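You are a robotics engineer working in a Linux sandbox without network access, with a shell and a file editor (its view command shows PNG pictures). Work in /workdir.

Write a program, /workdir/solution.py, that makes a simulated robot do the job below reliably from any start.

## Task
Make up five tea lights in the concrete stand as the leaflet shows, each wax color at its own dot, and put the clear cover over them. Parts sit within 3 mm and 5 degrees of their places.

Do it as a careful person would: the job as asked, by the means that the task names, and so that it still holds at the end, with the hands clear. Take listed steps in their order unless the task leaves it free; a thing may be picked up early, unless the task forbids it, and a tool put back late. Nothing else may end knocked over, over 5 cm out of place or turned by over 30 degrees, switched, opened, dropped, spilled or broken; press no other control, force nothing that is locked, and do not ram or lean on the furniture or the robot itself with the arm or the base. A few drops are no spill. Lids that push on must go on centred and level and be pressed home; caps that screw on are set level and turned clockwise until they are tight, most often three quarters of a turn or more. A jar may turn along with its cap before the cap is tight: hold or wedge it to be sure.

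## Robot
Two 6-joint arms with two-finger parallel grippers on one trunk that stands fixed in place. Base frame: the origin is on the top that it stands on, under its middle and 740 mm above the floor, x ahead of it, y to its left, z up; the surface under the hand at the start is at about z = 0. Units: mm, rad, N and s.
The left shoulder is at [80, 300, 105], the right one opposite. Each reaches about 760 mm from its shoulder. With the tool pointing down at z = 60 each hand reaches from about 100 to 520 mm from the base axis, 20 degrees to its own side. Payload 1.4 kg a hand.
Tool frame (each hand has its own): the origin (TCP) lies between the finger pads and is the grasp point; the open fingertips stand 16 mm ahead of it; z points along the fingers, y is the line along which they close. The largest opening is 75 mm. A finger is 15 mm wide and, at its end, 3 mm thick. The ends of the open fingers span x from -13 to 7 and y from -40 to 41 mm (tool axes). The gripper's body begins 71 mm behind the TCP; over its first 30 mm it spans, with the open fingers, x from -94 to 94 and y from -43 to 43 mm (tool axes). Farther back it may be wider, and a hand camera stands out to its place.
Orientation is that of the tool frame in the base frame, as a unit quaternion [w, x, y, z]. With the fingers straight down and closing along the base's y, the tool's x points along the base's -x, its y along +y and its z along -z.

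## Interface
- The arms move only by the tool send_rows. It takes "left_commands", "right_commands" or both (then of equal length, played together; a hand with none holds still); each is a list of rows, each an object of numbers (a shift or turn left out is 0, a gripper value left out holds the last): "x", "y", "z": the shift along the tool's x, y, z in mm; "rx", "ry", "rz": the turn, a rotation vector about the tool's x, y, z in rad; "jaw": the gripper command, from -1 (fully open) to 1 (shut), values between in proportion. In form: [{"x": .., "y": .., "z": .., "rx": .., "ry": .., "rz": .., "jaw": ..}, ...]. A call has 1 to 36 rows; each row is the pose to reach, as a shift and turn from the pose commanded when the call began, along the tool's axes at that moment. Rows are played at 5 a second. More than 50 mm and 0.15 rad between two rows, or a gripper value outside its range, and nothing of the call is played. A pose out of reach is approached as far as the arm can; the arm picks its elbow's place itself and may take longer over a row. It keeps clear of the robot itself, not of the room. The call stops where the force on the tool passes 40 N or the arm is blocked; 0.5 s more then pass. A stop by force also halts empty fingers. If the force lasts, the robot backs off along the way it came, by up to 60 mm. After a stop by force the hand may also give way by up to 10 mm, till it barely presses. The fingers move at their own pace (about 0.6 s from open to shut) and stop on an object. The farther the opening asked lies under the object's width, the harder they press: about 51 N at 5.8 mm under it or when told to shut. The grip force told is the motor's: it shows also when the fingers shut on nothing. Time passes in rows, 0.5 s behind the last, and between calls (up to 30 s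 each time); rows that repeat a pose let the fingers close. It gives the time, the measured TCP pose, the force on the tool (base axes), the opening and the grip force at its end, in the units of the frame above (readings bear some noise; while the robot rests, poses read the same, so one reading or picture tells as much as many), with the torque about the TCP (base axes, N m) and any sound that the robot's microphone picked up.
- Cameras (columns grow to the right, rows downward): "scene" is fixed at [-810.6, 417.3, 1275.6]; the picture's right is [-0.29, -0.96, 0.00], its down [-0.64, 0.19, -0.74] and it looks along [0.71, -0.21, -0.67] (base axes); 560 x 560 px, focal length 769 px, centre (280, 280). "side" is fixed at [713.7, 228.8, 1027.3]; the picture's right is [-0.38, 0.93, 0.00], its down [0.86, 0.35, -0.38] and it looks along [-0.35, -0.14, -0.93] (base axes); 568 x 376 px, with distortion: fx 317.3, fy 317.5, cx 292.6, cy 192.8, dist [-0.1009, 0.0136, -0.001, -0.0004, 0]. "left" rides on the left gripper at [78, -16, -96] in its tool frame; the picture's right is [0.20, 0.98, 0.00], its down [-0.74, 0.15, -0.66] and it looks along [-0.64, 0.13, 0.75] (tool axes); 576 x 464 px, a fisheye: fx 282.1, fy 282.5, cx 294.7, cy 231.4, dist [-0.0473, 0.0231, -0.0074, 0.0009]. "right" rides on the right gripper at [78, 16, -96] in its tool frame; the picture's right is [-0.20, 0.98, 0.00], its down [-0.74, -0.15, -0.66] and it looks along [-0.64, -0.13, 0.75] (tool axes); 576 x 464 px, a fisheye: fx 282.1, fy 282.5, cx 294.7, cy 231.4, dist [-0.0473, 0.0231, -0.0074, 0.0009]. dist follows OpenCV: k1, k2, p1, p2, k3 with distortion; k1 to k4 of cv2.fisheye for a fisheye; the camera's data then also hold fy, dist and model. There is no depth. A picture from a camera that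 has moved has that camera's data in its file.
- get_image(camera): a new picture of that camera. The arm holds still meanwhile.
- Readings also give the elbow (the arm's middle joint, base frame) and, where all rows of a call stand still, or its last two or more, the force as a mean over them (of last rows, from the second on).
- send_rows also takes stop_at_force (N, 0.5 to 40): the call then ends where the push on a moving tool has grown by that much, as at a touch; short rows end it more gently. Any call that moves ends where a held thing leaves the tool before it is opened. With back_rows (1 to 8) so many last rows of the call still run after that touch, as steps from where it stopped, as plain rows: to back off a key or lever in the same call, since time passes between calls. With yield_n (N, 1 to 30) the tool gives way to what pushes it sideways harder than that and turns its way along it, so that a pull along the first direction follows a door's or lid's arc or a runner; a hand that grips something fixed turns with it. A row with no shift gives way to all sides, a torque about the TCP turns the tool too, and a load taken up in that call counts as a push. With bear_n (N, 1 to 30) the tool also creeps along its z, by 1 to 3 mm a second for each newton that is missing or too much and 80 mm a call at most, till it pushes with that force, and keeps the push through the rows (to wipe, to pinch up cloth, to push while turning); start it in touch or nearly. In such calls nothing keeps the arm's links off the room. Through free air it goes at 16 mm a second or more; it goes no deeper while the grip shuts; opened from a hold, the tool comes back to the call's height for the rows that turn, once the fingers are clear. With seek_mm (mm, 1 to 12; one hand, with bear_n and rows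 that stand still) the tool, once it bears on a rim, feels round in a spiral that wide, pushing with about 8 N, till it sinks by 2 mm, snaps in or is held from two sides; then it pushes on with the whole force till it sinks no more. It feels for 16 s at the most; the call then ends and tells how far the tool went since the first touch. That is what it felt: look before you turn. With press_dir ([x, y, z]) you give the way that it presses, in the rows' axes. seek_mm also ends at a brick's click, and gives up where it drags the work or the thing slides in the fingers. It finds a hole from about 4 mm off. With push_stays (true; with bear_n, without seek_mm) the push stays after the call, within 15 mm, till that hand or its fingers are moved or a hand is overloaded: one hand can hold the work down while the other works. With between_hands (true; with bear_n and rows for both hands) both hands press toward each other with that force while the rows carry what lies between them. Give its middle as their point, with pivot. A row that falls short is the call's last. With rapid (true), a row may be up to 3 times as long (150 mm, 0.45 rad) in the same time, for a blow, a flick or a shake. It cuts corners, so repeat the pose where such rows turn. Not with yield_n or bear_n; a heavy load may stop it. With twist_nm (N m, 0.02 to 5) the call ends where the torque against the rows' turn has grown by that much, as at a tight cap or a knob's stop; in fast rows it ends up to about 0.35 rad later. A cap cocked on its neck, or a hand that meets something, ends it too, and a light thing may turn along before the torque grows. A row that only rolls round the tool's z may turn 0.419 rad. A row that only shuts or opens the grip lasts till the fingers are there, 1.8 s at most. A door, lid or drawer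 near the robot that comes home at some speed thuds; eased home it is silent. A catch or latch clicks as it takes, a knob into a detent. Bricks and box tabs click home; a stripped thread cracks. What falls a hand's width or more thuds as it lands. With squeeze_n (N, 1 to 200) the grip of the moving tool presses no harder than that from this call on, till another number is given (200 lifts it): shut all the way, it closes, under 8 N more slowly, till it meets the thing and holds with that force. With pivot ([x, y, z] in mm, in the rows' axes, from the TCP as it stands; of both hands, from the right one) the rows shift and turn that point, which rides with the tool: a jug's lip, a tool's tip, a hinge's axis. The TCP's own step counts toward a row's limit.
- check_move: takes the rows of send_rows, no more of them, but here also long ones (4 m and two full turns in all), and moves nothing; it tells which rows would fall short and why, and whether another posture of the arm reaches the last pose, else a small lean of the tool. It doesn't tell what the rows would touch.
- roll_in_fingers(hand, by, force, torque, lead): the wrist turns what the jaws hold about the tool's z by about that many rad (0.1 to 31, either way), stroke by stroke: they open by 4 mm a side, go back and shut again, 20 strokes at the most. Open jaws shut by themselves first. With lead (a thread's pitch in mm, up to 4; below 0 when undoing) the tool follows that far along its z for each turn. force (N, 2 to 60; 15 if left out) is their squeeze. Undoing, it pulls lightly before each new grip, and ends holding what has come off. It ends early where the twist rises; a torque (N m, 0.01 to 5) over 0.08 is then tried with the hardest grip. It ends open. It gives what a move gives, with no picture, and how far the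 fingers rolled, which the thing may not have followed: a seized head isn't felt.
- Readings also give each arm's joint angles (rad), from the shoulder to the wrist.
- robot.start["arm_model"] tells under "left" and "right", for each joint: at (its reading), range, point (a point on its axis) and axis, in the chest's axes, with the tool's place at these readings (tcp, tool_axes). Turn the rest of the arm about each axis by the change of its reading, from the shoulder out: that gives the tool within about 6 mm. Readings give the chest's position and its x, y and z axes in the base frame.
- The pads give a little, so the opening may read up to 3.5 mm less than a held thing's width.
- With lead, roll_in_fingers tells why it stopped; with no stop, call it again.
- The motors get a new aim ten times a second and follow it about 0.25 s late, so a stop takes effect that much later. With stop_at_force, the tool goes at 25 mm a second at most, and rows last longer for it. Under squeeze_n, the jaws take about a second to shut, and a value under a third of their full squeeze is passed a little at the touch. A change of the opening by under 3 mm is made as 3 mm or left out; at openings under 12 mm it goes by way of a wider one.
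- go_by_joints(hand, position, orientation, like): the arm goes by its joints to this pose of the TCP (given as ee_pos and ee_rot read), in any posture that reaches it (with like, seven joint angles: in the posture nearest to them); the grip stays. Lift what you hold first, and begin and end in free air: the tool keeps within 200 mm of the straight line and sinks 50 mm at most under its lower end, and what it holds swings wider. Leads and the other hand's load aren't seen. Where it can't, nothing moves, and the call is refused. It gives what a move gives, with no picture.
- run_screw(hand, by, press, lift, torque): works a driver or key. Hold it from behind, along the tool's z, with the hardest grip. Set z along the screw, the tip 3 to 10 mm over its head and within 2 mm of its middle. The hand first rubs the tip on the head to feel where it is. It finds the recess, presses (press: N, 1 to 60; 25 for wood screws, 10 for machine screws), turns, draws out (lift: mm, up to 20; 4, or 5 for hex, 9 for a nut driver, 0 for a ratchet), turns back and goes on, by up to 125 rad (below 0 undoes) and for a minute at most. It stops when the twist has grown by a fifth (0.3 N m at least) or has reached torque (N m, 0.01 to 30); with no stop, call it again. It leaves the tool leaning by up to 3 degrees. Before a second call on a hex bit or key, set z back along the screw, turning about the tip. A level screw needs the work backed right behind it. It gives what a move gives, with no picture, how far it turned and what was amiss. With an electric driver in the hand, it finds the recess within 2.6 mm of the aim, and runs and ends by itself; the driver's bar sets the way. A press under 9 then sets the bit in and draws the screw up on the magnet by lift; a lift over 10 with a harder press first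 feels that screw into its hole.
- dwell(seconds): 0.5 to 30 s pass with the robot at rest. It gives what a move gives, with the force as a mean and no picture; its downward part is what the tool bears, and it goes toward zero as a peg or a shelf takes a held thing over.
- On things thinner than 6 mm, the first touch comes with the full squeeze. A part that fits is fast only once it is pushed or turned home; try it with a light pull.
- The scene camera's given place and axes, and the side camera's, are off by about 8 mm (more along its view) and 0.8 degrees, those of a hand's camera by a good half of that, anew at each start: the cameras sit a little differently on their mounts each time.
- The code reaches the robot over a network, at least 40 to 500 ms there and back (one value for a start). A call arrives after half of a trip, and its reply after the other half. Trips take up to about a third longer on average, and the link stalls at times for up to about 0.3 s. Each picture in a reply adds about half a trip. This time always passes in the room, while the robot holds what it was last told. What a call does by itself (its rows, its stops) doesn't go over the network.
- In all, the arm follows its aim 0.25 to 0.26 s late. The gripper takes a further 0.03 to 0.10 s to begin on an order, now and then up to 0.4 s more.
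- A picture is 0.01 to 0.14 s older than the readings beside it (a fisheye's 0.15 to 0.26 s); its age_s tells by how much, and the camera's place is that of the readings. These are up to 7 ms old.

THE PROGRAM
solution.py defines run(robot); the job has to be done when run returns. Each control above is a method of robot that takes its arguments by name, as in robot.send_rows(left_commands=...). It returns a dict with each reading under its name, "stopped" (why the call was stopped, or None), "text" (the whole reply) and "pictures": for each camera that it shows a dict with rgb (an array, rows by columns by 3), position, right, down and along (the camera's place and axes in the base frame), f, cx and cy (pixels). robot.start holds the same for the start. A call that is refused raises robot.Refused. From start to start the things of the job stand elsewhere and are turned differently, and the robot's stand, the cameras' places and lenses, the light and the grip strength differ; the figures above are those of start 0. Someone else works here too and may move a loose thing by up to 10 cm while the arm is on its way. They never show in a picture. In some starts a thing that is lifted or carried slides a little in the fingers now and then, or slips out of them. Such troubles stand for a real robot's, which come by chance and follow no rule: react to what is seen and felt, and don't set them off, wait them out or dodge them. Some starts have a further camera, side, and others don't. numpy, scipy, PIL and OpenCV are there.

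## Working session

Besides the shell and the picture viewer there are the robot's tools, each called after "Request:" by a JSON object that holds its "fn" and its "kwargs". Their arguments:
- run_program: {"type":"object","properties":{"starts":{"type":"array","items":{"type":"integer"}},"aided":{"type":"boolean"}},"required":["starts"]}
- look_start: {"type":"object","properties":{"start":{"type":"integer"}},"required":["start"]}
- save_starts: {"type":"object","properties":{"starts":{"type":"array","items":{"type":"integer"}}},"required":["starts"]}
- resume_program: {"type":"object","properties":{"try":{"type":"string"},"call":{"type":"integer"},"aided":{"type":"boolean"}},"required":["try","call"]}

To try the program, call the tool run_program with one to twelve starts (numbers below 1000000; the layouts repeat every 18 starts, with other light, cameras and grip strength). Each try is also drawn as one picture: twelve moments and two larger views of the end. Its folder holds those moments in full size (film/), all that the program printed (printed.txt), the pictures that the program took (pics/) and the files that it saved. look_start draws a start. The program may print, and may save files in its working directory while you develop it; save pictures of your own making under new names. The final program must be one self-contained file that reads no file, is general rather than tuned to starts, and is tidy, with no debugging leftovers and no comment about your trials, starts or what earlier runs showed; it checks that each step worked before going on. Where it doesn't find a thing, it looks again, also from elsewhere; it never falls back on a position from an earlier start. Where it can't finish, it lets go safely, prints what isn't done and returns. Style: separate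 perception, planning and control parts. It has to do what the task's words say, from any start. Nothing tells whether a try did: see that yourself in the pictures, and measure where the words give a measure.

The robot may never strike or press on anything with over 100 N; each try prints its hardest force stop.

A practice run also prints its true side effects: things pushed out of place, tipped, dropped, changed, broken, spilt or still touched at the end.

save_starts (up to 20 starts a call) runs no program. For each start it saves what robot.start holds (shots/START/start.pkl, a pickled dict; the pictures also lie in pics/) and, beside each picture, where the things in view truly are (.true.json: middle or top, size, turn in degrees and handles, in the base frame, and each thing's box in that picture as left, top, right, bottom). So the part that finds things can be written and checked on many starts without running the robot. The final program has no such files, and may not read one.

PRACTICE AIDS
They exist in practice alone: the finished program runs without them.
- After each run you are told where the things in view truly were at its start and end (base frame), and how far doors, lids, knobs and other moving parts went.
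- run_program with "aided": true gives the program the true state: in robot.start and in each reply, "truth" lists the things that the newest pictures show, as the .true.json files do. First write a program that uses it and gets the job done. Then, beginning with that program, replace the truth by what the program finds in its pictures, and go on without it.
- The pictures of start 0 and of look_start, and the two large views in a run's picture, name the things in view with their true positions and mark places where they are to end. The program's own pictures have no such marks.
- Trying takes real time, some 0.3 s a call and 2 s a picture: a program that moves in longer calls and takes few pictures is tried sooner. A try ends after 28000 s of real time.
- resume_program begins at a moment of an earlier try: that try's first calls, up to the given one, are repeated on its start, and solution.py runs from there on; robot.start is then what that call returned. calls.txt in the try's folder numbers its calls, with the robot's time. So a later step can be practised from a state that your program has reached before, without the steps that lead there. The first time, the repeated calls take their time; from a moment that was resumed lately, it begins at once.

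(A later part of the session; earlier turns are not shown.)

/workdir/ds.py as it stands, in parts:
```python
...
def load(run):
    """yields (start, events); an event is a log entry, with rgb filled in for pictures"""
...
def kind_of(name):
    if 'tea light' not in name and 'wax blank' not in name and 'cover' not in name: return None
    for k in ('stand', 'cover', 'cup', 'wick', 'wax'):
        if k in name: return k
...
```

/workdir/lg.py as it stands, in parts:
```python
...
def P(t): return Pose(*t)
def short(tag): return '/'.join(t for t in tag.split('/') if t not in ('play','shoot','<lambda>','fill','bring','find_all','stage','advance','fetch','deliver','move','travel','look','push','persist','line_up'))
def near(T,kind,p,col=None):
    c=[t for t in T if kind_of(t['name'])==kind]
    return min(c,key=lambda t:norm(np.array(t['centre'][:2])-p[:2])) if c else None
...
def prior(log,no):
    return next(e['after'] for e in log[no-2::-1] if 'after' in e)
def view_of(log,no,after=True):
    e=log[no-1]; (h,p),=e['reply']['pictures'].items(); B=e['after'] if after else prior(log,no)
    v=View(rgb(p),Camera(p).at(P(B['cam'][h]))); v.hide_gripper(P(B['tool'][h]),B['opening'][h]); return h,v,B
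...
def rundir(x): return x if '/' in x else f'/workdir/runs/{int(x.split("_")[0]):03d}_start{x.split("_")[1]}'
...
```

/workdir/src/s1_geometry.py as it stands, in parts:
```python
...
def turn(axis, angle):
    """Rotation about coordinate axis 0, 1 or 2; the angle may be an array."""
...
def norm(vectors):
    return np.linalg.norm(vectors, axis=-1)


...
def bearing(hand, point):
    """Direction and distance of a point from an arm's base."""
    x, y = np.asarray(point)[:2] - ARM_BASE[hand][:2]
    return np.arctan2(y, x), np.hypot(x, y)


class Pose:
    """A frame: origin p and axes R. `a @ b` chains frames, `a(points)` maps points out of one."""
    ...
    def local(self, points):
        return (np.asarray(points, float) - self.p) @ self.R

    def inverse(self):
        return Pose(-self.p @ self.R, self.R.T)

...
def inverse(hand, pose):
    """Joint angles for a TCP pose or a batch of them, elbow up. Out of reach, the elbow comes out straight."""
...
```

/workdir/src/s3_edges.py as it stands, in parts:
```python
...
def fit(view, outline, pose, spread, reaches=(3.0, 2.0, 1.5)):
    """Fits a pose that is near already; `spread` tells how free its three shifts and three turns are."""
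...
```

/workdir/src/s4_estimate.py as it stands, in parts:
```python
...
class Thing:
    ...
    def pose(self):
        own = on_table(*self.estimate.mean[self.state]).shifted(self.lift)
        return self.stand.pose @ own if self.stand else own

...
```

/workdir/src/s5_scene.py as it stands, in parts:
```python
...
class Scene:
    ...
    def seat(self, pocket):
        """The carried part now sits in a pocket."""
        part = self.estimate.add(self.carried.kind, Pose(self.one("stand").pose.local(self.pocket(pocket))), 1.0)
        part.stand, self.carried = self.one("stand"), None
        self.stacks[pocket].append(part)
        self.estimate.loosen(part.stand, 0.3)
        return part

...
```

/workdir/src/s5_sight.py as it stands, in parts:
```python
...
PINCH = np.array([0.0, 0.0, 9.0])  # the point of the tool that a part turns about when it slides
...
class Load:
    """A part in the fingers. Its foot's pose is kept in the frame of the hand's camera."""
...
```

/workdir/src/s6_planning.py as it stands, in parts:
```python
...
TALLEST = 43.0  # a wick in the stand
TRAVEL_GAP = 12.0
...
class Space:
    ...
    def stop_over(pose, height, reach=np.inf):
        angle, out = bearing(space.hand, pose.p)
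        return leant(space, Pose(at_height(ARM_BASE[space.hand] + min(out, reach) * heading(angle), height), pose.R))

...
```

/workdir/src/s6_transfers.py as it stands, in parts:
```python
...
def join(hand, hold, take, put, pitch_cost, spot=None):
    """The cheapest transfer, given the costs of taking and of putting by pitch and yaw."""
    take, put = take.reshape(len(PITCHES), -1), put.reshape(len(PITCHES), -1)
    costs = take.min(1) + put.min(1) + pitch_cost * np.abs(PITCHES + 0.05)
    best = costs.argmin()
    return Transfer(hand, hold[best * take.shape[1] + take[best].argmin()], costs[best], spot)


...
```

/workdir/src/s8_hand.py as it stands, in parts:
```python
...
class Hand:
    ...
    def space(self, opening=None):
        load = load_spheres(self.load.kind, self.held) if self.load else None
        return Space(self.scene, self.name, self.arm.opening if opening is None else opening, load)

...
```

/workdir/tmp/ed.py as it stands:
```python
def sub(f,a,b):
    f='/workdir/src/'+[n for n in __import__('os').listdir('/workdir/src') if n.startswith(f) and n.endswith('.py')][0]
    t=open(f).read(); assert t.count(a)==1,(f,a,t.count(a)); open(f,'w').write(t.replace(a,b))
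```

View /workdir/tmp/m.png

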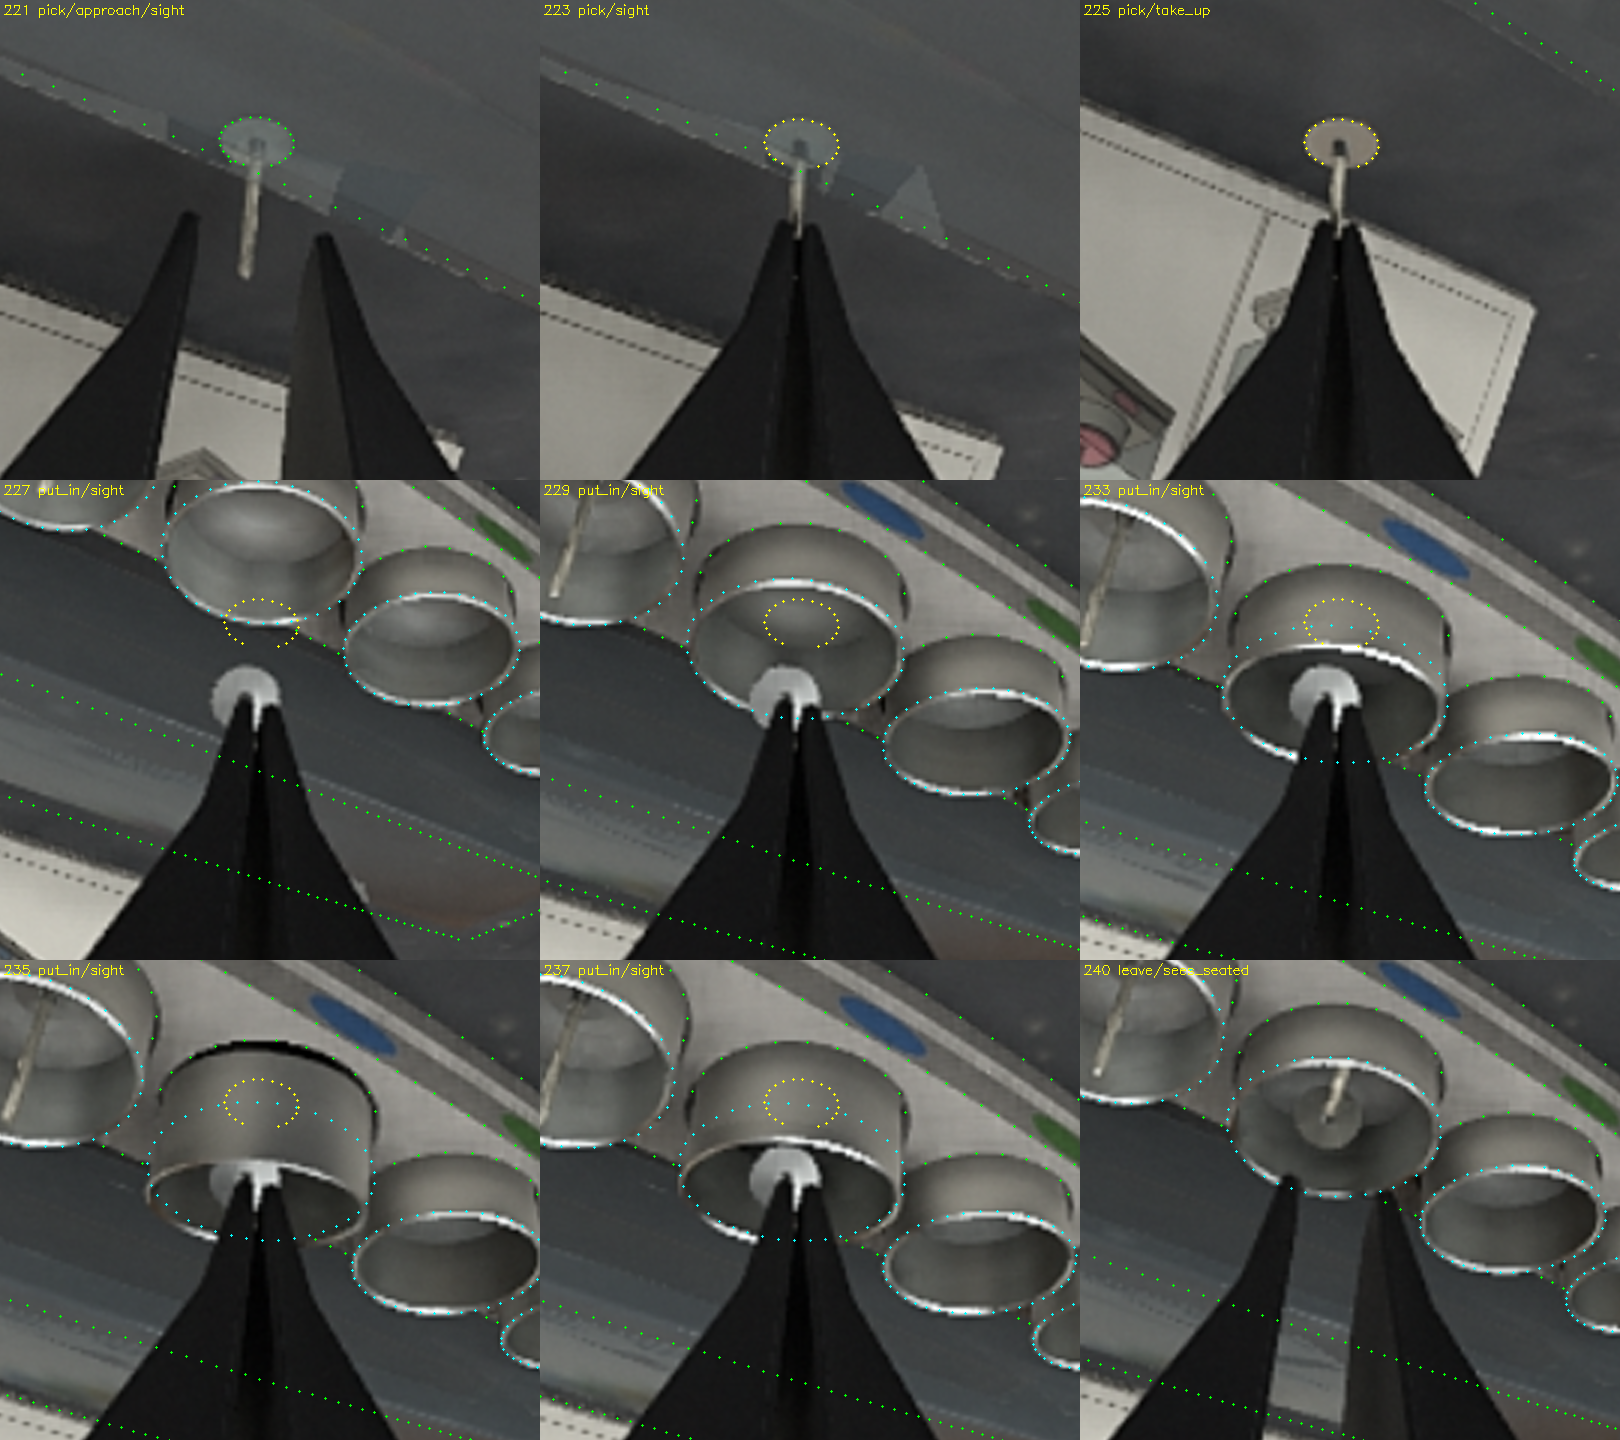

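```bash
cd /workdir && cat src/s3_edges.py; sed -n '/^def stem_contrast/,/^$/p' src/s3_find.py; sed -n 1,200p src/s6_planning.py | sed -n '/^class Space/,$p'
```

```text
from s2_pictures import *  # dev
# ======================================================================================
# Perception, part 2: outlines of the parts, and their fit to the edges in a picture
# ======================================================================================

BRIGHT, DARK, COLOURED, SHINY = range(4)  # how the inner side of an edge differs from the outer; shiny: in any way


@dataclass
class Outline:
    """Points on edges, in a thing's own frame. Seen from the camera, the inner side is on their left."""
    points: np.ndarray
    tangents: np.ndarray
    look: np.ndarray
    group: np.ndarray

    def __add__(self, other):
        return Outline(np.vstack([self.points, other.points]), np.vstack([self.tangents, other.tangents]),
                       np.r_[self.look, other.look], np.r_[self.group, other.group + self.group.max(initial=0) + 1])

    def __getitem__(self, chosen):
        return Outline(self.points[chosen], self.tangents[chosen], self.look[chosen], self.group[chosen])

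    def __len__(self):
        return len(self.points)


def circle(centre, radius, look, count=40):
    angles = np.arange(count) * 2 * np.pi / count
    return Outline(centre + radius * heading(angles), heading(angles + np.pi / 2), np.full(count, look), np.zeros(count, int))


def lines(starts, ends, look, step, inset=2.0):
    """Straight edges, each a group of its own, leaving out `inset` at their ends."""
    outline = circle(UP, 0.0, look, 0)
    for start, end in zip(np.asarray(starts, float), np.asarray(ends, float)):
        length = norm(end - start)
        if length > 2 * inset:
            count = int((length - 2 * inset) / step) + 1
            points = start + np.outer(inset + (np.arange(count) + 0.5) * (length - 2 * inset) / count, unit(end - start))
            outline += Outline(points, np.tile(unit(end - start), (count, 1)), np.full(count, look), np.zeros(count, int))
    return outline


def rectangle(half, z):
    return np.c_[np.array([[1, 1], [-1, 1], [-1, -1], [1, -1]]) * half, np.full(4, z)]


def unhidden(outline, eye, cylinders):
    """The part of an outline that no upright cylinder (x, y, top, radius) hides."""
    seen = np.ones(len(outline), bool)
    start = outline.points
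    for *centre, top, radius in cylinders:
        way = ((eye - start) * (top - start[:, 2:]) / (eye[2] - start[:, 2:]))[:, :2]
        share = np.clip(((centre - start[:, :2]) * way).sum(1) / ((way**2).sum(1) + 1e-9), 0.0, 1.0)
        seen &= (start[:, 2] >= top) | (norm(start[:, :2] + share[:, None] * way - centre) > radius)
    return outline[seen]


def seen_through(outline, eye, centre, radius):
    """The part of an outline that shows through a level round opening above it."""
    crossings = outline.points + (eye - outline.points) * (centre[2] - outline.points[:, 2:]) / (eye[2] - outline.points[:, 2:])
    return outline[norm(crossings - centre) < radius]


def part_outline(kind, eye, seated=False):
    """The telling edges of a cup, wick or wax blank, where their rounded rims show them."""
    if kind == "cup":
        return circle(21.5 * UP, 20.5, SHINY)
    if kind == "wick":
        disc = unhidden(circle(0.6 * UP, 7.1, SHINY if seated else BRIGHT, 24), eye, [(0.0, 0.0, HEIGHT[kind], 2.0)])
        if not seated:
            return disc
        side = unit(np.cross(UP, eye))
        whole = disc + lines([3.0 * UP + side, 30.0 * UP - side], [30.0 * UP + side, 3.0 * UP - side], SHINY, 1.5, 0.0)
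        in_cup = whole.points[:, 2] < 20.0
        return seen_through(whole[in_cup], eye, 20.0 * UP, RADIUS["cup"] - 2.0) + whole[~in_cup]
    upper, lower = circle(18.8 * UP, 17.95, COLOURED), circle(UP, 17.7, COLOURED)
    facing = unit(lower.points[:, :2]) @ eye[:2] - RADIUS[kind]
    if seated:
        return upper[facing < 0.0]
    return upper[facing < 0.0] + lower[facing > 0.0] + circle(19.35 * UP, 2.0, DARK, 12)


def stand_outline(eye, filled):
    """The stand's edges, and those of its pockets, of which some may be `filled`."""
    block, ledge, foot = rectangle(BLOCK, HEIGHT["stand"]), rectangle(OUTLINE - 0.3, LEDGE - 0.3), rectangle(OUTLINE, 0.3)
    outline = circle(UP, 0.0, BRIGHT, 0)
    for k in range(4):
        outward = unit(np.cross(block[k] - block[k - 1], UP))
        lean = (eye - block[k]) @ outward / (eye[2] - block[k, 2])
        step = 3.0 if k % 2 == 0 else 4.5
        if lean < 0.05:
            rim = block if lean < -0.3 else ledge
            outline += lines([rim[k - 1]], [rim[k]], BRIGHT, step)
        elif lean > 0.2:
            outline += lines([block[k - 1]], [block[k]], BRIGHT, step) + lines([foot[k - 1]], [foot[k]], SHINY, 2 * step)
    for along, level in zip(POCKETS, filled):
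        outline += circle([along, 0.0, HEIGHT["stand"] - 1.0], POCKET_RADIUS, DARK, 24)
        if not level:
            dot = circle([along, 0.0, FLOOR], DOT_RADIUS, COLOURED, 20)
            outline += seen_through(dot, eye, np.array([along, 0.0, HEIGHT["stand"]]), POCKET_RADIUS - 2.5)
    cups = [(along, 0.0, FLOOR + HEIGHT["cup"], RADIUS["cup"] + 0.7) for along, level in zip(POCKETS, filled) if level]
    return unhidden(outline, eye, cups)


def cover_outline(eye):
    """The clear cover shows sharp edges only where a wall faces the camera and its top is seen steeply."""
    top = rectangle(OUTLINE - 0.3, HEIGHT["cover"])
    near = [k for k in range(4) if (eye - top[k]) @ unit(np.cross(top[k] - top[k - 1], UP)) > 0.12 * (eye[2] - top[k, 2])]
    outline = lines(np.roll(top, 1, 0)[near], top[near], BRIGHT, 3.0, 4.0)
    return outline[eye[2] - HEIGHT["cover"] > 0.55 * norm(outline.points - eye)]


def finger_outline(opening):
    one, other = ((FINGER + [0.0, opening / 2, 0.0]) * [1, side, 1] for side in (-1, 1))
    one[0], other[0] = (0.7 * finger[0] + 0.3 * finger[1] for finger in (one, other))
    return lines(one[:-1], one[1:], DARK, 3.5, 0.9) + lines(other[1:], other[:-1], DARK, 3.5, 0.9)


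@dataclass
class Fit:
    """A fitted pose, the edges that bear it out, and the shares of the outline seen and borne out."""
    pose: Pose
    outline: Outline
    pixels: np.ndarray
    normals: np.ndarray
    seen: float
    support: float
    weakest: float = 0.0  # the support of the group of edges that has the least


def projected(view, outline, pose):
    """An outline's pixels, its outward normals there and how the pixels move as the pose is nudged."""
    points = pose(outline.points)
    pixels = view.camera.project(points)
    shifts = np.stack([view.camera.project(points + 0.01 * axis) - pixels for axis in np.eye(3)], -1) / 0.01
    along = (shifts @ (outline.tangents @ pose.R.T)[..., None])[..., 0]
    turns = np.cross((points - pose.p)[:, None], shifts)
    return pixels, unit(along[:, ::-1] * [-1.0, 1.0]), np.concatenate([shifts, turns], -1)


def edge_strength(look, brightening, colouring):
    """How well the rise of brightness and of colourfulness, outward across an edge, suits its look."""
    shiny = np.maximum(np.maximum(-brightening, 0.7 * brightening), -colouring)
    return np.select([look == BRIGHT, look == DARK, look == COLOURED], [-brightening, brightening, -colouring], shiny)


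def search(view, outline, pose, reach, swing=0.0):
    """The pose, shifted level by up to `reach` and turned by up to `swing`, that suits the edges best."""
    outline = outline[::len(outline) // 160 + 1]
    pixels, normals, moves = projected(view, outline, pose)
    steps = [np.linspace(-limit, limit, 2 * min(int(limit * np.median(norm(moves[..., k])) / 1.6 + 0.9), most) + 1)
             for k, limit, most in ((0, reach, 25), (1, reach, 25), (5, swing, 8))]
    steps = grid(*steps).reshape(-1, 3)
    shifted = pixels + np.einsum("npk,sk->snp", moves[..., [0, 1, 5]], steps)

    def strengths(outward):
        slopes = view.colours(shifted + outward * normals, view.slopes)
        return edge_strength(outline.look, (slopes[..., :2] * normals).sum(-1), (slopes[..., 2:] * normals).sum(-1))

    scores = strengths(0.0).mean(1) - 0.06 * (steps[:, :2] ** 2).sum(1) / reach**2
    if (outline.look == SHINY).all():
        scores -= 0.7 * strengths(4.0).mean(1)
    x, y, yaw = steps[scores.argmax()]
    return pose.nudged(np.array([x, y, 0.0, 0.0, 0.0, yaw]))


def edge_offsets(view, outline, pixels, normals, reach):
    """How far along each normal the strongest fitting edge (of shiny things, the outermost) lies, and which are distinct."""
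    offsets = np.arange(-reach - 2.0, reach + 2.01, 0.5)
    along = np.linspace(-0.8, 0.8, 3)[:, None, None, None] * normals[:, None, ::-1] * [-1.0, 1.0]
    layers = view.colours(pixels[:, None] + offsets[:, None] * normals[:, None] + along, view.layers).mean(0)
    rise = gaussian_filter1d(layers, 1.5, axis=1, order=1)[:, 3:-3] * 2.0
    strength = edge_strength(outline.look[:, None], rise[..., 0], rise[..., 1])
    least = 0.8 + 0.02 * layers[..., 0].mean(1)
    inner = strength[:, 1:-1]
    crests = (inner >= np.maximum(strength[:, :-2], strength[:, 2:])) & (inner > np.maximum(least, 0.3 * inner.max(1))[:, None])
    outermost = (crests * np.arange(inner.shape[1])).argmax(1)
    rows, peak = np.arange(len(pixels)), np.where(outline.look == SHINY, outermost, inner.argmax(1)) + 1
    before, at, after = (strength[rows, peak + k] for k in (-1, 0, 1))
    distinct = (at >= np.maximum(before, after)) & (at > least)
    between = np.clip(0.25 * (before - after) / (before - 2 * at + after - 1e-6), -0.5, 0.5)
    return offsets[peak + 3] + between, distinct


def fit(view, outline, pose, spread, reaches=(3.0, 2.0, 1.5)):
    """Fits a pose that is near already; `spread` tells how free its three shifts and three turns are."""
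    whole = max(len(outline), 1)
    outline = outline[view.shows(pose(outline.points))]
    if len(outline) < 6:
        return Fit(pose, outline[:0], np.zeros((0, 2)), np.zeros((0, 2)), 0.0, 0.0)
    step = np.zeros(6)
    for reach in reaches:
        pixels, normals, moves = projected(view, outline, pose.nudged(step))
        offsets, distinct = edge_offsets(view, outline, pixels, normals, reach)
        slopes = np.einsum("np,npk->nk", normals, moves)
        change = np.zeros(6)
        for scale in (reach / 2, reach / 3, 0.5):
            weights = distinct / (1 + ((offsets - slopes @ change) / scale) ** 2) / 0.7**2
            change = np.linalg.solve(slopes.T @ (slopes * weights[:, None]) + np.diag(1 / np.square(spread)),
                                     slopes.T @ (weights * offsets) - step / np.square(spread))
        step = step + change
    good = distinct & (np.abs(offsets - slopes @ change) < 1.0)
    groups = [good[outline.group == group] for group in np.unique(outline.group)]
    return Fit(pose.nudged(step), outline[good], (pixels + offsets[:, None] * normals)[good], normals[good],
               len(outline) / whole, good.mean(), min((group.mean() for group in groups if len(group) > 7), default=0.0))


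def fit_fingers(view, tool, opening):
    """Fits the hand's own fingers, which show how its camera sits on it."""
    outline = finger_outline(opening)
    fits = [fit(view, outline, search(view, outline, tool.shifted(rise * UP), 14.0), [5.0] * 3 + [0.007] * 3)
            for rise in np.arange(-16.0, 16.1, 2.0)]
    return max(fits, key=lambda found: found.support)
def stem_contrast(view, pose):
    """How much a wick's stem stands out from what is beside it, or None where the view can't tell."""
    stem = pose(np.outer(np.arange(6.0, 29.0, 1.5), UP))
    pixels = view.camera.project(stem)
    off_disc = norm(view.camera.on_plane(pixels, pose.p[2]) - pose.p) > RADIUS["wick"] + 2.0
    chosen = off_disc & view.shows(stem)
    if chosen.sum() < 4:
        return None
    across = unit(pixels[-1] - pixels[0])[::-1] * [-1.0, 1.0]
    width = 1.5 + 2.0 * view.camera.focal[0] / norm(pose.p - view.camera.pose.p)
    offsets = np.arange(-2.0, 2.1, 0.5)[:, None] + [-width, 0.0, width]
    light = view.colours(pixels[chosen] + offsets[..., None, None] * across, view.layers)[..., 0]
    return np.median(light[:, 1] / np.maximum(light[:, 0], light[:, 2]), 1).max() - 1.0

class Space:
    """What one arm has to keep clear of, with the opening and the load (spheres) that it has.

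    The other arm is taken to be where it is, or at rest if the move is planned `ahead`.
    """

    def __init__(self, scene, hand, opening, load=None, without=(), ahead=False):
        self.scene, self.hand = scene, hand
        self.cylinders, self.boxes = scene.solids(without)
        q = inverse(other(hand), rest_pose(scene.leaflet, other(hand))) if ahead else scene.estimate.joints(other(hand))
        self.other_arm = robot_spheres(other(hand), q)
        self.centres, self.radii = gripper_spheres(hand, opening)
        if load is not None:
            self.centres, self.radii = np.vstack([self.centres, load[0]]), np.r_[self.radii, load[1]]

    def angles(self, poses):
        return self.scene.estimate.angles_for(self.hand, poses)

    def margins(self, poses):
        """How far the joints are from their limits, both as they will read and as they truly stand."""
        return np.minimum(joint_margin(self.angles(poses)), joint_margin(inverse(self.hand, poses)))

    def gaps(self, poses):
        """The least room left at each of a batch of TCP poses."""
        q = self.angles(poses)
        gaps, reached = np.full(len(q), UNREACHABLE), self.margins(poses) > 0.0
        if reached.any():
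            gaps[reached] = self._gaps(poses[reached], q[reached])
        return gaps

    def _gaps(self, poses, q):
        arm, arm_radii = arm_spheres(self.hand, q)
        gripper = self.centres @ poses.R.transpose(0, 2, 1) + poses.p[:, None]
        centres, radii = np.concatenate([arm, gripper], 1), np.r_[arm_radii, self.radii]
        gaps = [gripper[..., 2]]
        for x, y, top, radius in self.cylinders:
            gaps.append(box_distance(np.stack([norm(gripper[..., :2] - [x, y]) - radius, gripper[..., 2] - top], -1)))
        for pose, top in self.boxes:
            gaps.append(box_distance(np.abs(pose.local(gripper)) - [*OUTLINE, top]))
        return np.min([(np.min(gaps, 0) - self.radii).min(1), fixture_gaps(self.scene.leaflet, centres, radii),
                       self._own_gaps(q, arm, arm_radii), sphere_gaps(centres, radii, *self.other_arm) - SELF_GAP], 0)

    def _own_gaps(self, q, arm, arm_radii):
        """The room that is left before the robot stalls the hand to keep it off its own arm and column."""
        (shoulder, *_, tcp), (*_, axes) = link_frames(self.hand, q)
        gripper = self.centres @ axes.transpose(0, 2, 1) + tcp[:, None]
        column = np.broadcast_to(ARM_BASE[self.hand] + np.outer([0.0, 73.0], UP), (len(q), 2, 3))
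        centres, radii = np.concatenate([column, shoulder[:, None], arm[:, :8]], 1), np.r_[52.0, 61.0, 45.0, arm_radii[:8] - 3.0]
        gaps = (norm(gripper[:, :, None] - centres[:, None]) - radii - self.radii[:, None]).min((1, 2))
        return np.maximum(gaps - TRAVEL_GAP, gaps / 2.0)


def sweep(hand, start, goal, step):
    """Poses that lead from start to goal round the arm's base, each within a row of the last."""
    (turn_from, out_from), (turn_to, out_to) = bearing(hand, start.p), bearing(hand, goal.p)
    axes = turn(2, -turn_from) @ start.R
    spin = to_rotvec(turn(2, -turn_to) @ goal.R @ axes.T)
    roll = inverse(hand, goal)[5] - inverse(hand, start)[5]
    if abs(roll) > 0.8 * np.pi and (spin @ axes[:, 2]) * roll < 0:
        spin -= 2 * np.pi * unit(spin)
    swing = turn_to - turn_from
    length = norm(np.array([swing * max(out_from, out_to), out_to - out_from, goal.p[2] - start.p[2]]))
    count = int(max(length / step, (abs(swing) + norm(spin)) / 0.135)) + 1
    poses = []
    for share in np.arange(1, count + 1) / count:
        angle = turn_from + share * swing
        place = ARM_BASE[hand] + (out_from + share * (out_to - out_from)) * heading(angle)
        height = start.p[2] + share * (goal.p[2] - start.p[2])
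        poses.append(Pose(at_height(place, height), turn(2, angle) @ from_rotvec(share * spin) @ axes))
    return poses


def leant(space, pose):
    """The pose, leant outward as far as the joints need."""
    if space.margins(pose) > 0.0:
        return pose
    across = heading(bearing(space.hand, pose.p)[0] - np.pi / 2)
    poses = batch([Pose(pose.p, from_rotvec(lean * across) @ pose.R) for lean in np.arange(0.0, 0.8, 0.02)])
    return poses[np.argmax(space.margins(poses) > 0.005)]


def detours(space, start, goal):
    """Lists of poses to pass between start and goal, the lowest and most direct first."""
    def stop_over(pose, height, reach=np.inf):
        angle, out = bearing(space.hand, pose.p)
        return leant(space, Pose(at_height(ARM_BASE[space.hand] + min(out, reach) * heading(angle), height), pose.R))

    def lifted(pose):
        """The farther the arm is stretched, the more it sags and swings on its way."""
        lowest = (pose(space.centres)[:, 2] - space.radii).min()
        lift = TALLEST + TRAVEL_GAP + 0.12 * max(bearing(space.hand, pose.p)[1] - 330.0, 0.0) - lowest
        return stop_over(pose, pose.p[2] + lift) if lift > 2.0 else pose

    first, last = lifted(start), lifted(goal)
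    top, swing = max(first.p[2], last.p[2]), turn(2, bearing(space.hand, goal.p)[0] - bearing(space.hand, start.p)[0])
    yield [first, last]
    for rise in (0.0, 20.0, 50.0, 100.0, 170.0):
        for reach in (np.inf, 500.0, 380.0, 260.0):
            stops = [stop_over(pose, top + rise, reach) for pose in (start, goal)]
            yield [first, *stops, last]
            yield stops
        yield [first, stop_over(Pose(goal.p, swing @ start.R), top + rise), last]
        yield [first, stop_over(Pose(start.p, swing.T @ goal.R), top + rise), last]
    yield []


def route(space, start, goal, step=30.0):
    """Poses of a clear way from start to goal, or None."""
    ends = np.maximum(space.gaps(batch([start, goal])), -60.0)
    if ends[1] < -6.0:
        return None
    best, best_spare = None, -TRAVEL_GAP / 2
    for stops in detours(space, start, goal):
        poses = [leant(space, pose) for origin, stop in itertools.pairwise([start, *stops, goal])
                 if norm(origin.step_to(stop)) > 1e-3 for pose in sweep(space.hand, origin, stop, step)] or [goal]
        way = batch(poses)
        needed = np.minimum(ends[0] + 0.15 * norm(way.p - start.p), ends[1] + 0.15 * norm(way.p - goal.p))
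        spare = (space.gaps(way) - np.minimum(needed - 1.0, TRAVEL_GAP)).min()
        if spare >= 0.0:
            return poses
        if spare > best_spare:
            best, best_spare = poses, spare
    return best


def viewpoints(scene, hands, interest, count):
    """For each hand, poses that show most of the cells of interest, above all those seldom seen."""
    rings = [(170.0, 110.0, -0.25), (230.0, 115.0, -0.12), (340.0, 125.0, 0.1), (430.0, 140.0, 0.27),
             (520.0, 140.0, 0.5), (600.0, 130.0, 0.72)]
    cells, worth = CELLS[interest > 0], interest[interest > 0]
    choices, shown = [], []
    for hand in hands:
        space, camera = Space(scene, hand, FULL_OPENING, ahead=True), scene.estimate.camera(hand)
        poses = batch([leant(space, stance(hand, angle, *ring, roll))
                       for ring in rings for angle in np.arange(-2.1, 2.11, 0.21) for roll in (-1.2, -0.5, 0.0, 0.5, 1.2)])
        for index in np.flatnonzero(space.gaps(poses) > 25.0):
            eye = poses[index] @ scene.estimate.seat(hand)
            halfway = scene.leaflet.local((cells + eye.p) / 2)
            choices.append((hand, poses[index]))
            shown.append(shows_well(scene.open_view[hand], camera.at(eye), cells) & (leaflet_distance(halfway) > 0.0))
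    chosen = {hand: [] for hand in hands}
    shown = np.array(shown, float)
    for _ in range(count if choices else 0):
        best = np.argmax(shown @ worth)
        if shown[best] @ worth > 0.0:
            chosen[choices[best][0]].append(choices[best][1])
            worth = worth * (1.0 - 0.65 * shown[best])
            shown[best] = 0.0
    return {hand: sorted(poses, key=lambda pose: bearing(hand, pose.p)[0]) for hand, poses in chosen.items()}
```

```bash
cd /workdir && grep -n "^TALLEST\|^TRAVEL_GAP\|^SELF_GAP" src/*.py; cat > tmp/s8.py <<'E'
import sys,glob; sys.path.insert(0,'/workdir')
from lg import *
for run in sorted(glob.glob('/workdir/runs/0[23]*_start*')):
    if int(run.split('/')[-1][:3])<21: continue
    try: s,log=load(run)
    except Exception as x: continue
    last=None
    for e in log:
        B=e.get('after')
        if not B or not B['load'] or B['load'][0]!='wick': last=None; continue
        if e['name']!='get_image': continue
        h=e['args']['camera']; T=P(B['tool'][h]); t=near(e['reply'].get('truth',[]),'wick',T.p)
        if not t or norm(np.array(t['centre'])-T.p)>45: continue
        loc=T.local(t['centre']); pitch=np.degrees(-np.arcsin(T.R[2,0]))
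        if last is not None and (abs(t['tilt']-last[1])>4+abs(pitch-last[2])) : print(run[-12:],e['no'],short(e['tag'])[-16:],'tilt',last[1],'->',t['tilt'],'d',(loc-last[0]).round(),'z',round(last[3]),round(t['centre'][2]),'p',round(pitch))
        last=(loc,t['tilt'],pitch,t['centre'][2])
E
python3 tmp/s8.py
```

```text
src/s6_planning.py:6:TALLEST = 43.0  # a wick in the stand
src/s6_planning.py:7:TRAVEL_GAP = 12.0
src/s6_planning.py:8:SELF_GAP = 22.0  # the robot keeps up to this far from itself, and stalls rather than come nearer
021_start102 453 put_in/sight tilt 0 -> 5 d [-1.  3. -1.] z 67 59 p -3
021_start102 463 et_down/put_down tilt 5 -> 12 d [-1. -5. -2.] z 59 71 p -3
021_start102 568 put_in/sight tilt 0 -> 38 d [15. -2.  9.] z 60 28 p 24
021_start102 570 put_in/sight tilt 38 -> 43 d [-0.  1. -0.] z 28 28 p 24
021_start102 572 put_in/sight tilt 43 -> 23 d [-2. -0. -9.] z 28 29 p 25
021_start102 574 put_in/sight tilt 23 -> 2 d [-4.  1.  1.] z 29 29 p 25
023_start115 200 put_in/sight tilt 1 -> 36 d [-6.  0.  2.] z 73 70 p 21
027_start133 209 put_in/sight tilt 1 -> 17 d [-5. -1. -0.] z 66 67 p 18
033_start169 227 put_in/sight tilt 1 -> 38 d [-8. -1. -1.] z 68 67 p 18
```

```bash
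cd /workdir && cat > tmp/s9.py <<'E'
import sys,glob; sys.path.insert(0,'/workdir')
from lg import *
for run in sorted(glob.glob('/workdir/runs/0[123]*_start*')):
    n=int(run.split('start')[-1])
    if n%18!=7 or int(run.split('/')[-1][:3])<17: continue
    try: s,log=load(run)
    except Exception as x: continue
    cov=next((t for e in log for t in e['reply'].get('truth',[]) if kind_of(t['name'])=='cover'),None)
    for i,e in enumerate(log):
        B=e.get('after'); 
        if not B or not B['load'] or B['load'][0]!='wick' or not e['tag'].endswith('put_in/go/travel/move/play'): continue
        h='left' if 'left_commands' in e['args'] else 'right'; T0=P(prior(log,i+1)['tool'][h])
        if norm(T0.p[:2]-[532,106])>40: continue
        t=near(e['reply'].get('truth',[]),'wick',P(B['tool'][h]).p)
        rows=e['args'][h+'_commands']
        print(run[-12:],e['no'],h,'tilt',t and t['tilt'],'cover',cov and (cov['centre'],cov['yaw']),[b[2].round(1) for b in B['things'] if b[0]=='cover'])
        print('   ',' '.join('%d,%d,%d'%tuple(T0([r['x'],r['y'],r['z']])) for r in rows[1::2]))
E
python3 tmp/s9.py
```

```text
/017_start61 210 left tilt 6 cover None [array([452.1, 118.7,   0.8])]
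    478,116,102 421,128,99 364,142,95 365,142,80 365,142,77
/021_start97 232 left tilt 4 cover ([452.0, 114.0, 21.0], -135.0) [array([452.7, 116.6,   0.8])]
    498,112,103 441,123,101 385,137,100 357,144,85 357,144,73
023_start115 199 left tilt 36 cover None [array([450.5, 116.7,   0.8])]
    529,109,92 521,110,92 508,112,92 484,116,91 447,123,89 408,132,87 378,140,86 363,144,85 362,144,78
027_start133 208 left tilt 17 cover None [array([441.4,  98.3,   0.8])]
    528,111,98 527,111,111 527,111,112 525,112,112 516,113,111 494,116,107 461,122,102 421,130,97 385,138,91 363,144,88 356,146,82 356,146,79
032_start151 208 left tilt 0 cover None [array([453.7, 116.5,   0.8])]
    529,107,103 529,107,115 526,107,115 517,109,113 496,112,110 462,118,104 422,127,98 387,135,93 365,141,89 359,143,83 359,143,79
033_start169 226 left tilt 38 cover None [array([452.8, 117.8,   0.8])]
    528,109,103 528,109,116 525,110,115 518,111,114 497,114,111 464,120,105 423,128,99 387,137,93 364,143,90 357,145,84 358,145,80
```

```bash
cd /workdir/tmp && python3 - <<'E'
from ed import sub
sub('s6_pl','''    def lifted(pose):
        """The farther the arm is stretched, the more it sags and swings on its way."""
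        lowest = (pose(space.centres)[:, 2] - space.radii).min()
        lift = TALLEST + TRAVEL_GAP + 0.12 * max(bearing(space.hand, pose.p)[1] - 330.0, 0.0) - lowest
        return stop_over(pose, pose.p[2] + lift) if lift > 2.0 else pose

    first, last = lifted(start), lifted(goal)
    top, swing = max(first.p[2], last.p[2]), turn(2, bearing(space.hand, goal.p)[0] - bearing(space.hand, start.p)[0])
    yield [first, last]
''','''    def sag(pose):
        """The farther the arm is stretched, the more it sags and swings on its way."""
        return 0.12 * max(bearing(space.hand, pose.p)[1] - 330.0, 0.0)

    def lifted(pose, spare):
        lift = TALLEST + TRAVEL_GAP + spare - (pose(space.centres)[:, 2] - space.radii).min()
        return stop_over(pose, pose.p[2] + lift) if lift > 2.0 else pose

    dip = max(sag(start), sag(goal)) + min(0.1 * norm(goal.p - start.p), 15.0)
    yield [lifted(start, dip), lifted(goal, dip)]
    first, last = lifted(start, sag(start)), lifted(goal, sag(goal))
    top, swing = max(first.p[2], last.p[2]), turn(2, bearing(space.hand, goal.p)[0] - bearing(space.hand, start.p)[0])
    yield [first, last]
''')
sub('s6_pl','the lowest and most direct first','the most direct first')
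E
cd .. && cat > tmp/w1.py <<'E'
import sys,glob; sys.path.insert(0,'/workdir')
from lg import *
rows=[]
runs=sorted(glob.glob('/workdir/runs/033_start*'))+[rundir(x) for x in ('23_115','27_133','21_102')]
for run in runs:
    s,log=load(run)
    for e in log:
        B=e.get('after')
        if e['name']!='get_image' or not B or not B['load'] or B['load'][0]!='wick' or 'pick/sight' in short(e['tag']): continue
        B0=prior(log,e['no'])
        if not B0['load']: continue
        h,v,B=view_of(log,e['no']); T=P(B['tool'][h]); seat=T.inverse()@P(B['cam'][h]); L=Load('wick',P(B0['load'][1]))
        z=(P(B['cam'][h])@L.seen).p[2]
        if z<20: continue
        f=L.fit(v,seat,2.,.15); t=near(e['reply'].get('truth',[]),'wick',T.p)
        best=None
        if f.support<.82:
            pin=seat.inverse()@Pose(PINCH)
            fs=[(Load('wick',pin@Pose(R=turn(1,a))@pin.inverse()@L.seen).fit(v,seat,2.,.15),a) for a in np.arange(-1.,1.01,.2)]
            g,a=max(fs,key=lambda x:x[0].support*(x[0].seen>.4))
            tilt=np.degrees(np.arccos((P(B['cam'][h])@g.pose).R[2,2]))
            print(run[-12:],e['no'],f'z{z:.0f} narrow {f.support:.2f}/{f.seen:.2f} wide {g.support:.2f}/{g.seen:.2f} tilt {tilt:.0f} true',t and t['tilt']) if f.support<.6 or g.support>.82 else 0
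        rows.append((z,f.support))
rows=np.array(rows)
for m in (rows[:,0]>35,rows[:,0]<=35): print(m.sum(),np.percentile(rows[m,1],[2,5,10,25,50]).round(2))
E
python3 tmp/w1.py
```

```text
033_start163 265 z23 narrow 0.48/0.95 wide 0.72/0.82 tilt 1 true 1
033_start163 267 z25 narrow 0.43/0.95 wide 0.67/0.82 tilt 1 true 0
033_start163 285 z50 narrow 0.43/1.00 wide 0.45/1.00 tilt 65 true 0
033_start163 322 z25 narrow 0.76/1.00 wide 0.86/1.00 tilt 30 true 1
033_start163 324 z23 narrow 0.38/1.00 wide 0.86/1.00 tilt 29 true 1
033_start163 341 z49 narrow 0.52/0.95 wide 0.52/0.95 tilt 4 true 0
033_start163 389 z47 narrow 0.33/1.00 wide 0.60/0.91 tilt 0 true 0
033_start164 216 z51 narrow 0.23/1.00 wide 0.43/1.00 tilt 25 true 0
033_start164 239 z51 narrow 0.38/1.00 wide 0.56/0.86 tilt 1 true 0
033_start164 258 z52 narrow 0.43/1.00 wide 0.53/0.81 tilt 3 true 0
033_start164 260 z24 narrow 0.14/1.00 wide 0.61/0.86 tilt 4 true 0
033_start164 302 z52 narrow 0.52/1.00 wide 0.64/1.00 tilt 63 true 0
033_start164 304 z25 narrow 0.19/1.00 wide 0.71/0.81 tilt 2 true 0
033_start164 306 z22 narrow 0.24/1.00 wide 0.71/0.81 tilt 2 true 0
033_start164 308 z24 narrow 0.29/1.00 wide 0.71/0.81 tilt 2 true 0
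033_start165 162 z48 narrow 0.19/1.00 wide 0.55/1.00 tilt 38 true 1
033_start165 185 z50 narrow 0.45/1.00 wide 0.62/1.00 tilt 27 true 0
033_start165 204 z48 narrow 0.45/1.00 wide 0.67/1.00 tilt 59 true 1
033_start165 225 z51 narrow 0.38/1.00 wide 0.61/0.82 tilt 2 true 0
033_start165 244 z50 narrow 0.57/1.00 wide 0.57/1.00 tilt 11 true 0
033_start166 220 z51 narrow 0.32/1.00 wide 0.48/1.00 tilt 66 true 0
033_start166 239 z51 narrow 0.38/1.00 wide 0.45/0.91 tilt 3 true 0
033_start166 241 z23 narrow 0.20/0.95 wide 0.65/0.77 tilt 2 true 0
033_start166 281 z53 narrow 0.27/1.00 wide 0.57/1.00 tilt 62 true 0
033_start166 306 z45 narrow 0.56/0.82 wide 0.56/0.82 tilt 2 true 1
033_start167 164 z50 narrow 0.48/1.00 wide 0.53/0.77 tilt 2 true 0
033_start167 187 z49 narrow 0.32/1.00 wide 0.50/1.00 tilt 22 true 1
033_start167 208 z49 narrow 0.43/1.00 wide 0.50/1.00 tilt 27 true 0
033_start167 210 z25 narrow 0.52/1.00 wide 0.58/0.86 tilt 1 true 0
033_start167 227 z49 narrow 0.32/1.00 wide 0.52/1.00 tilt 59 true 0
033_start167 248 z51 narrow 0.38/1.00 wide 0.50/1.00 tilt 32 true 0
033_start168 290 z54 narrow 0.41/1.00 wide 0.50/1.00 tilt 25 true 2
033_start168 322 z24 narrow 0.57/0.95 wide 0.57/0.95 tilt 0 true 0
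033_start168 366 z47 narrow 0.38/1.00 wide 0.65/0.77 tilt 1 true 1
033_start168 368 z25 narrow 0.39/0.86 wide 0.59/1.00 tilt 52 true 0
033_start169 204 z49 narrow 0.18/1.00 wide 0.32/1.00 tilt 25 true 0
033_start169 227 z48 narrow 0.29/1.00 wide 1.00/0.64 tilt 36 true 38
033_start169 229 z24 narrow 0.43/1.00 wide 0.93/0.64 tilt 35 true 37
033_start169 231 z23 narrow 0.67/1.00 wide 1.00/0.64 tilt 35 true 37
033_start169 258 z50 narrow 0.41/1.00 wide 0.55/1.00 tilt 27 true 0
033_start169 260 z25 narrow 0.18/1.00 wide 0.64/1.00 tilt 53 true 0
033_start169 281 z51 narrow 0.47/0.86 wide 0.47/0.90 tilt 1 true 0
033_start169 283 z24 narrow 0.45/1.00 wide 0.77/1.00 tilt 55 true 0
033_start169 303 z48 narrow 0.56/0.86 wide 0.56/0.86 tilt 3 true 0
033_start170 253 z50 narrow 0.32/1.00 wide 0.55/1.00 tilt 23 true 0
033_start170 257 z24 narrow 0.50/1.00 wide 0.68/1.00 tilt 53 true 0
033_start170 277 z52 narrow 0.50/0.76 wide 0.50/0.73 tilt 0 true 0
033_start170 279 z49 narrow 0.59/0.81 wide 0.59/0.77 tilt 1 true 1
033_start170 283 z24 narrow 0.33/1.00 wide 0.39/0.82 tilt 0 true 0
033_start170 305 z45 narrow 0.43/0.95 wide 0.48/0.95 tilt 1 true 0
033_start170 307 z23 narrow 0.41/1.00 wide 0.48/1.00 tilt 11 true 0
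033_start170 311 z24 narrow 0.45/1.00 wide 0.56/0.73 tilt 6 true 0
033_start170 333 z25 narrow 0.33/1.00 wide 0.73/1.00 tilt 56 true 0
033_start170 355 z52 narrow 0.38/1.00 wide 0.67/0.95 tilt 3 true 0
033_start170 357 z24 narrow 0.56/0.86 wide 0.56/0.82 tilt 2 true 0
033_start171 183 z51 narrow 0.55/1.00 wide 0.55/1.00 tilt 12 true 0
033_start171 202 z49 narrow 0.50/1.00 wide 0.56/0.86 tilt 4 true 0
033_start171 221 z50 narrow 0.14/1.00 wide 0.55/1.00 tilt 61 true 0
033_start171 240 z50 narrow 0.45/1.00 wide 0.53/0.81 tilt 2 true 0
033_start171 242 z23 narrow 0.78/0.82 wide 0.83/0.82 tilt 0 true 0
033_start171 267 z24 narrow 0.33/0.95 wide 0.50/0.73 tilt 1 true 0
033_start172 196 z48 narrow 0.29/1.00 wide 0.50/1.00 tilt 32 true 0
033_start172 217 z50 narrow 0.33/1.00 wide 0.73/1.00 tilt 64 true 0
033_start172 255 z47 narrow 0.45/1.00 wide 0.48/1.00 tilt 62 true 0
033_start172 259 z24 narrow 0.23/1.00 wide 0.61/0.82 tilt 2 true 0
033_start172 276 z49 narrow 0.50/1.00 wide 0.50/1.00 tilt 11 true 1
033_start172 295 z50 narrow 0.48/1.00 wide 0.64/1.00 tilt 29 true 0
033_start172 297 z23 narrow 0.52/1.00 wide 0.59/1.00 tilt 55 true 0
033_start173 288 z24 narrow 0.33/0.95 wide 0.75/0.73 tilt 3 true 0
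033_start173 307 z51 narrow 0.45/1.00 wide 0.58/0.90 tilt 1 true 0
033_start173 330 z50 narrow 0.32/1.00 wide 0.45/1.00 tilt 65 true 0
033_start173 365 z23 narrow 0.05/1.00 wide 0.24/1.00 tilt 10 true 0
033_start174 176 z50 narrow 0.45/1.00 wide 0.48/1.00 tilt 24 true 0
033_start174 195 z51 narrow 0.36/1.00 wide 0.59/1.00 tilt 28 true 0
033_start174 197 z24 narrow 0.32/1.00 wide 0.67/0.86 tilt 4 true 0
033_start174 199 z24 narrow 0.32/1.00 wide 0.67/0.86 tilt 4 true 0
033_start174 216 z55 narrow 0.05/1.00 wide 0.25/0.73 tilt 6 true 0
033_start174 218 z48 narrow 0.36/1.00 wide 0.52/1.00 tilt 33 true 0
033_start174 220 z24 narrow 0.27/1.00 wide 0.67/0.82 tilt 3 true 0
033_start174 237 z50 narrow 0.32/1.00 wide 0.50/1.00 tilt 64 true 0
023_start115 181 z49 narrow 0.33/1.00 wide 0.55/1.00 tilt 25 true 0
023_start115 183 z25 narrow 0.59/0.81 wide 0.59/0.81 tilt 1 true 0
023_start115 200 z52 narrow 0.33/1.00 wide 0.69/0.62 tilt 36 true 36
023_start115 201 z52 narrow 0.29/1.00 wide 0.69/0.62 tilt 37 true 37
023_start115 206 z88 narrow 0.00/1.00 wide 1.00/0.62 tilt 23 true 27
023_start115 209 z109 narrow 0.14/1.00 wide 0.24/1.00 tilt 35 true 0
023_start115 211 z107 narrow 0.19/1.00 wide 0.41/1.00 tilt 18 true 0
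023_start115 213 z103 narrow 0.19/1.00 wide 0.27/1.00 tilt 31 true 0
023_start115 216 z49 narrow 0.24/1.00 wide 1.00/0.62 tilt 34 true 38
023_start115 218 z23 narrow 0.33/1.00 wide 1.00/0.62 tilt 34 true 38
023_start115 220 z24 narrow 0.57/1.00 wide 1.00/0.62 tilt 34 true 38
023_start115 245 z48 narrow 0.43/1.00 wide 0.56/0.86 tilt 0 true 0
023_start115 266 z51 narrow 0.27/1.00 wide 0.64/1.00 tilt 64 true 0
023_start115 268 z24 narrow 0.29/0.95 wide 0.65/0.81 tilt 3 true 0
023_start115 270 z24 narrow 0.33/0.95 wide 0.65/0.81 tilt 3 true 0
023_start115 288 z47 narrow 0.56/0.86 wide 0.56/0.82 tilt 1 true 0
027_start133 186 z51 narrow 0.48/1.00 wide 0.64/1.00 tilt 22 true 1
027_start133 235 z51 narrow 0.24/1.00 wide 0.50/1.00 tilt 66 true 0
027_start133 237 z23 narrow 0.59/0.81 wide 0.59/0.77 tilt 4 true 0
027_start133 239 z25 narrow 0.24/1.00 wide 0.59/0.77 tilt 3 true 0
027_start133 256 z51 narrow 0.48/1.00 wide 0.56/0.86 tilt 1 true 0
027_start133 258 z25 narrow 0.45/0.95 wide 0.45/0.95 tilt 1 true 0
027_start133 260 z24 narrow 0.42/0.90 wide 0.42/0.90 tilt 1 true 0
027_start133 262 z24 narrow 0.55/0.95 wide 0.58/0.90 tilt 1 true 0
027_start133 282 z47 narrow 0.55/0.91 wide 0.55/0.91 tilt 1 true 0
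021_start102 173 z42 narrow 0.32/1.00 wide 0.62/1.00 tilt 24 true 0
021_start102 198 z53 narrow 0.09/1.00 wide 0.15/0.59 tilt 19 true 1
021_start102 200 z42 narrow 0.55/1.00 wide 0.57/1.00 tilt 61 true 1
021_start102 225 z43 narrow 0.41/1.00 wide 0.55/1.00 tilt 61 true 0
021_start102 227 z24 narrow 0.52/0.95 wide 0.64/1.00 tilt 56 true 0
021_start102 335 z45 narrow 0.23/1.00 wide 0.50/1.00 tilt 60 true 0
021_start102 340 z44 narrow 0.36/1.00 wide 0.45/1.00 tilt 62 true 0
021_start102 448 z44 narrow 0.32/1.00 wide 0.55/0.95 tilt 2 true 0
021_start102 453 z43 narrow 0.19/0.95 wide 0.57/1.00 tilt 58 true 5
021_start102 458 z44 narrow 0.33/0.95 wide 0.67/1.00 tilt 62 true 0
021_start102 463 z53 narrow 0.19/0.95 wide 0.57/0.67 tilt 13 true 12
021_start102 566 z42 narrow 0.59/1.00 wide 0.64/1.00 tilt 1 true 0
021_start102 599 z51 narrow 0.05/1.00 wide 0.86/1.00 tilt 12 true 12
021_start102 696 z42 narrow 0.41/1.00 wide 0.67/1.00 tilt 60 true 2
021_start102 701 z45 narrow 0.45/1.00 wide 0.50/1.00 tilt 11 true 0
021_start102 706 z44 narrow 0.50/1.00 wide 0.67/1.00 tilt 59 true 2
021_start102 711 z51 narrow 0.18/1.00 wide 0.65/0.81 tilt 4 true 3
021_start102 808 z44 narrow 0.33/1.00 wide 0.45/1.00 tilt 63 true 0
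021_start102 813 z44 narrow 0.29/1.00 wide 0.55/1.00 tilt 61 true 0
021_start102 818 z44 narrow 0.38/1.00 wide 0.64/1.00 tilt 62 true 0
185 [0.12 0.19 0.28 0.38 0.71]
119 [0.18 0.24 0.32 0.51 0.67]
```

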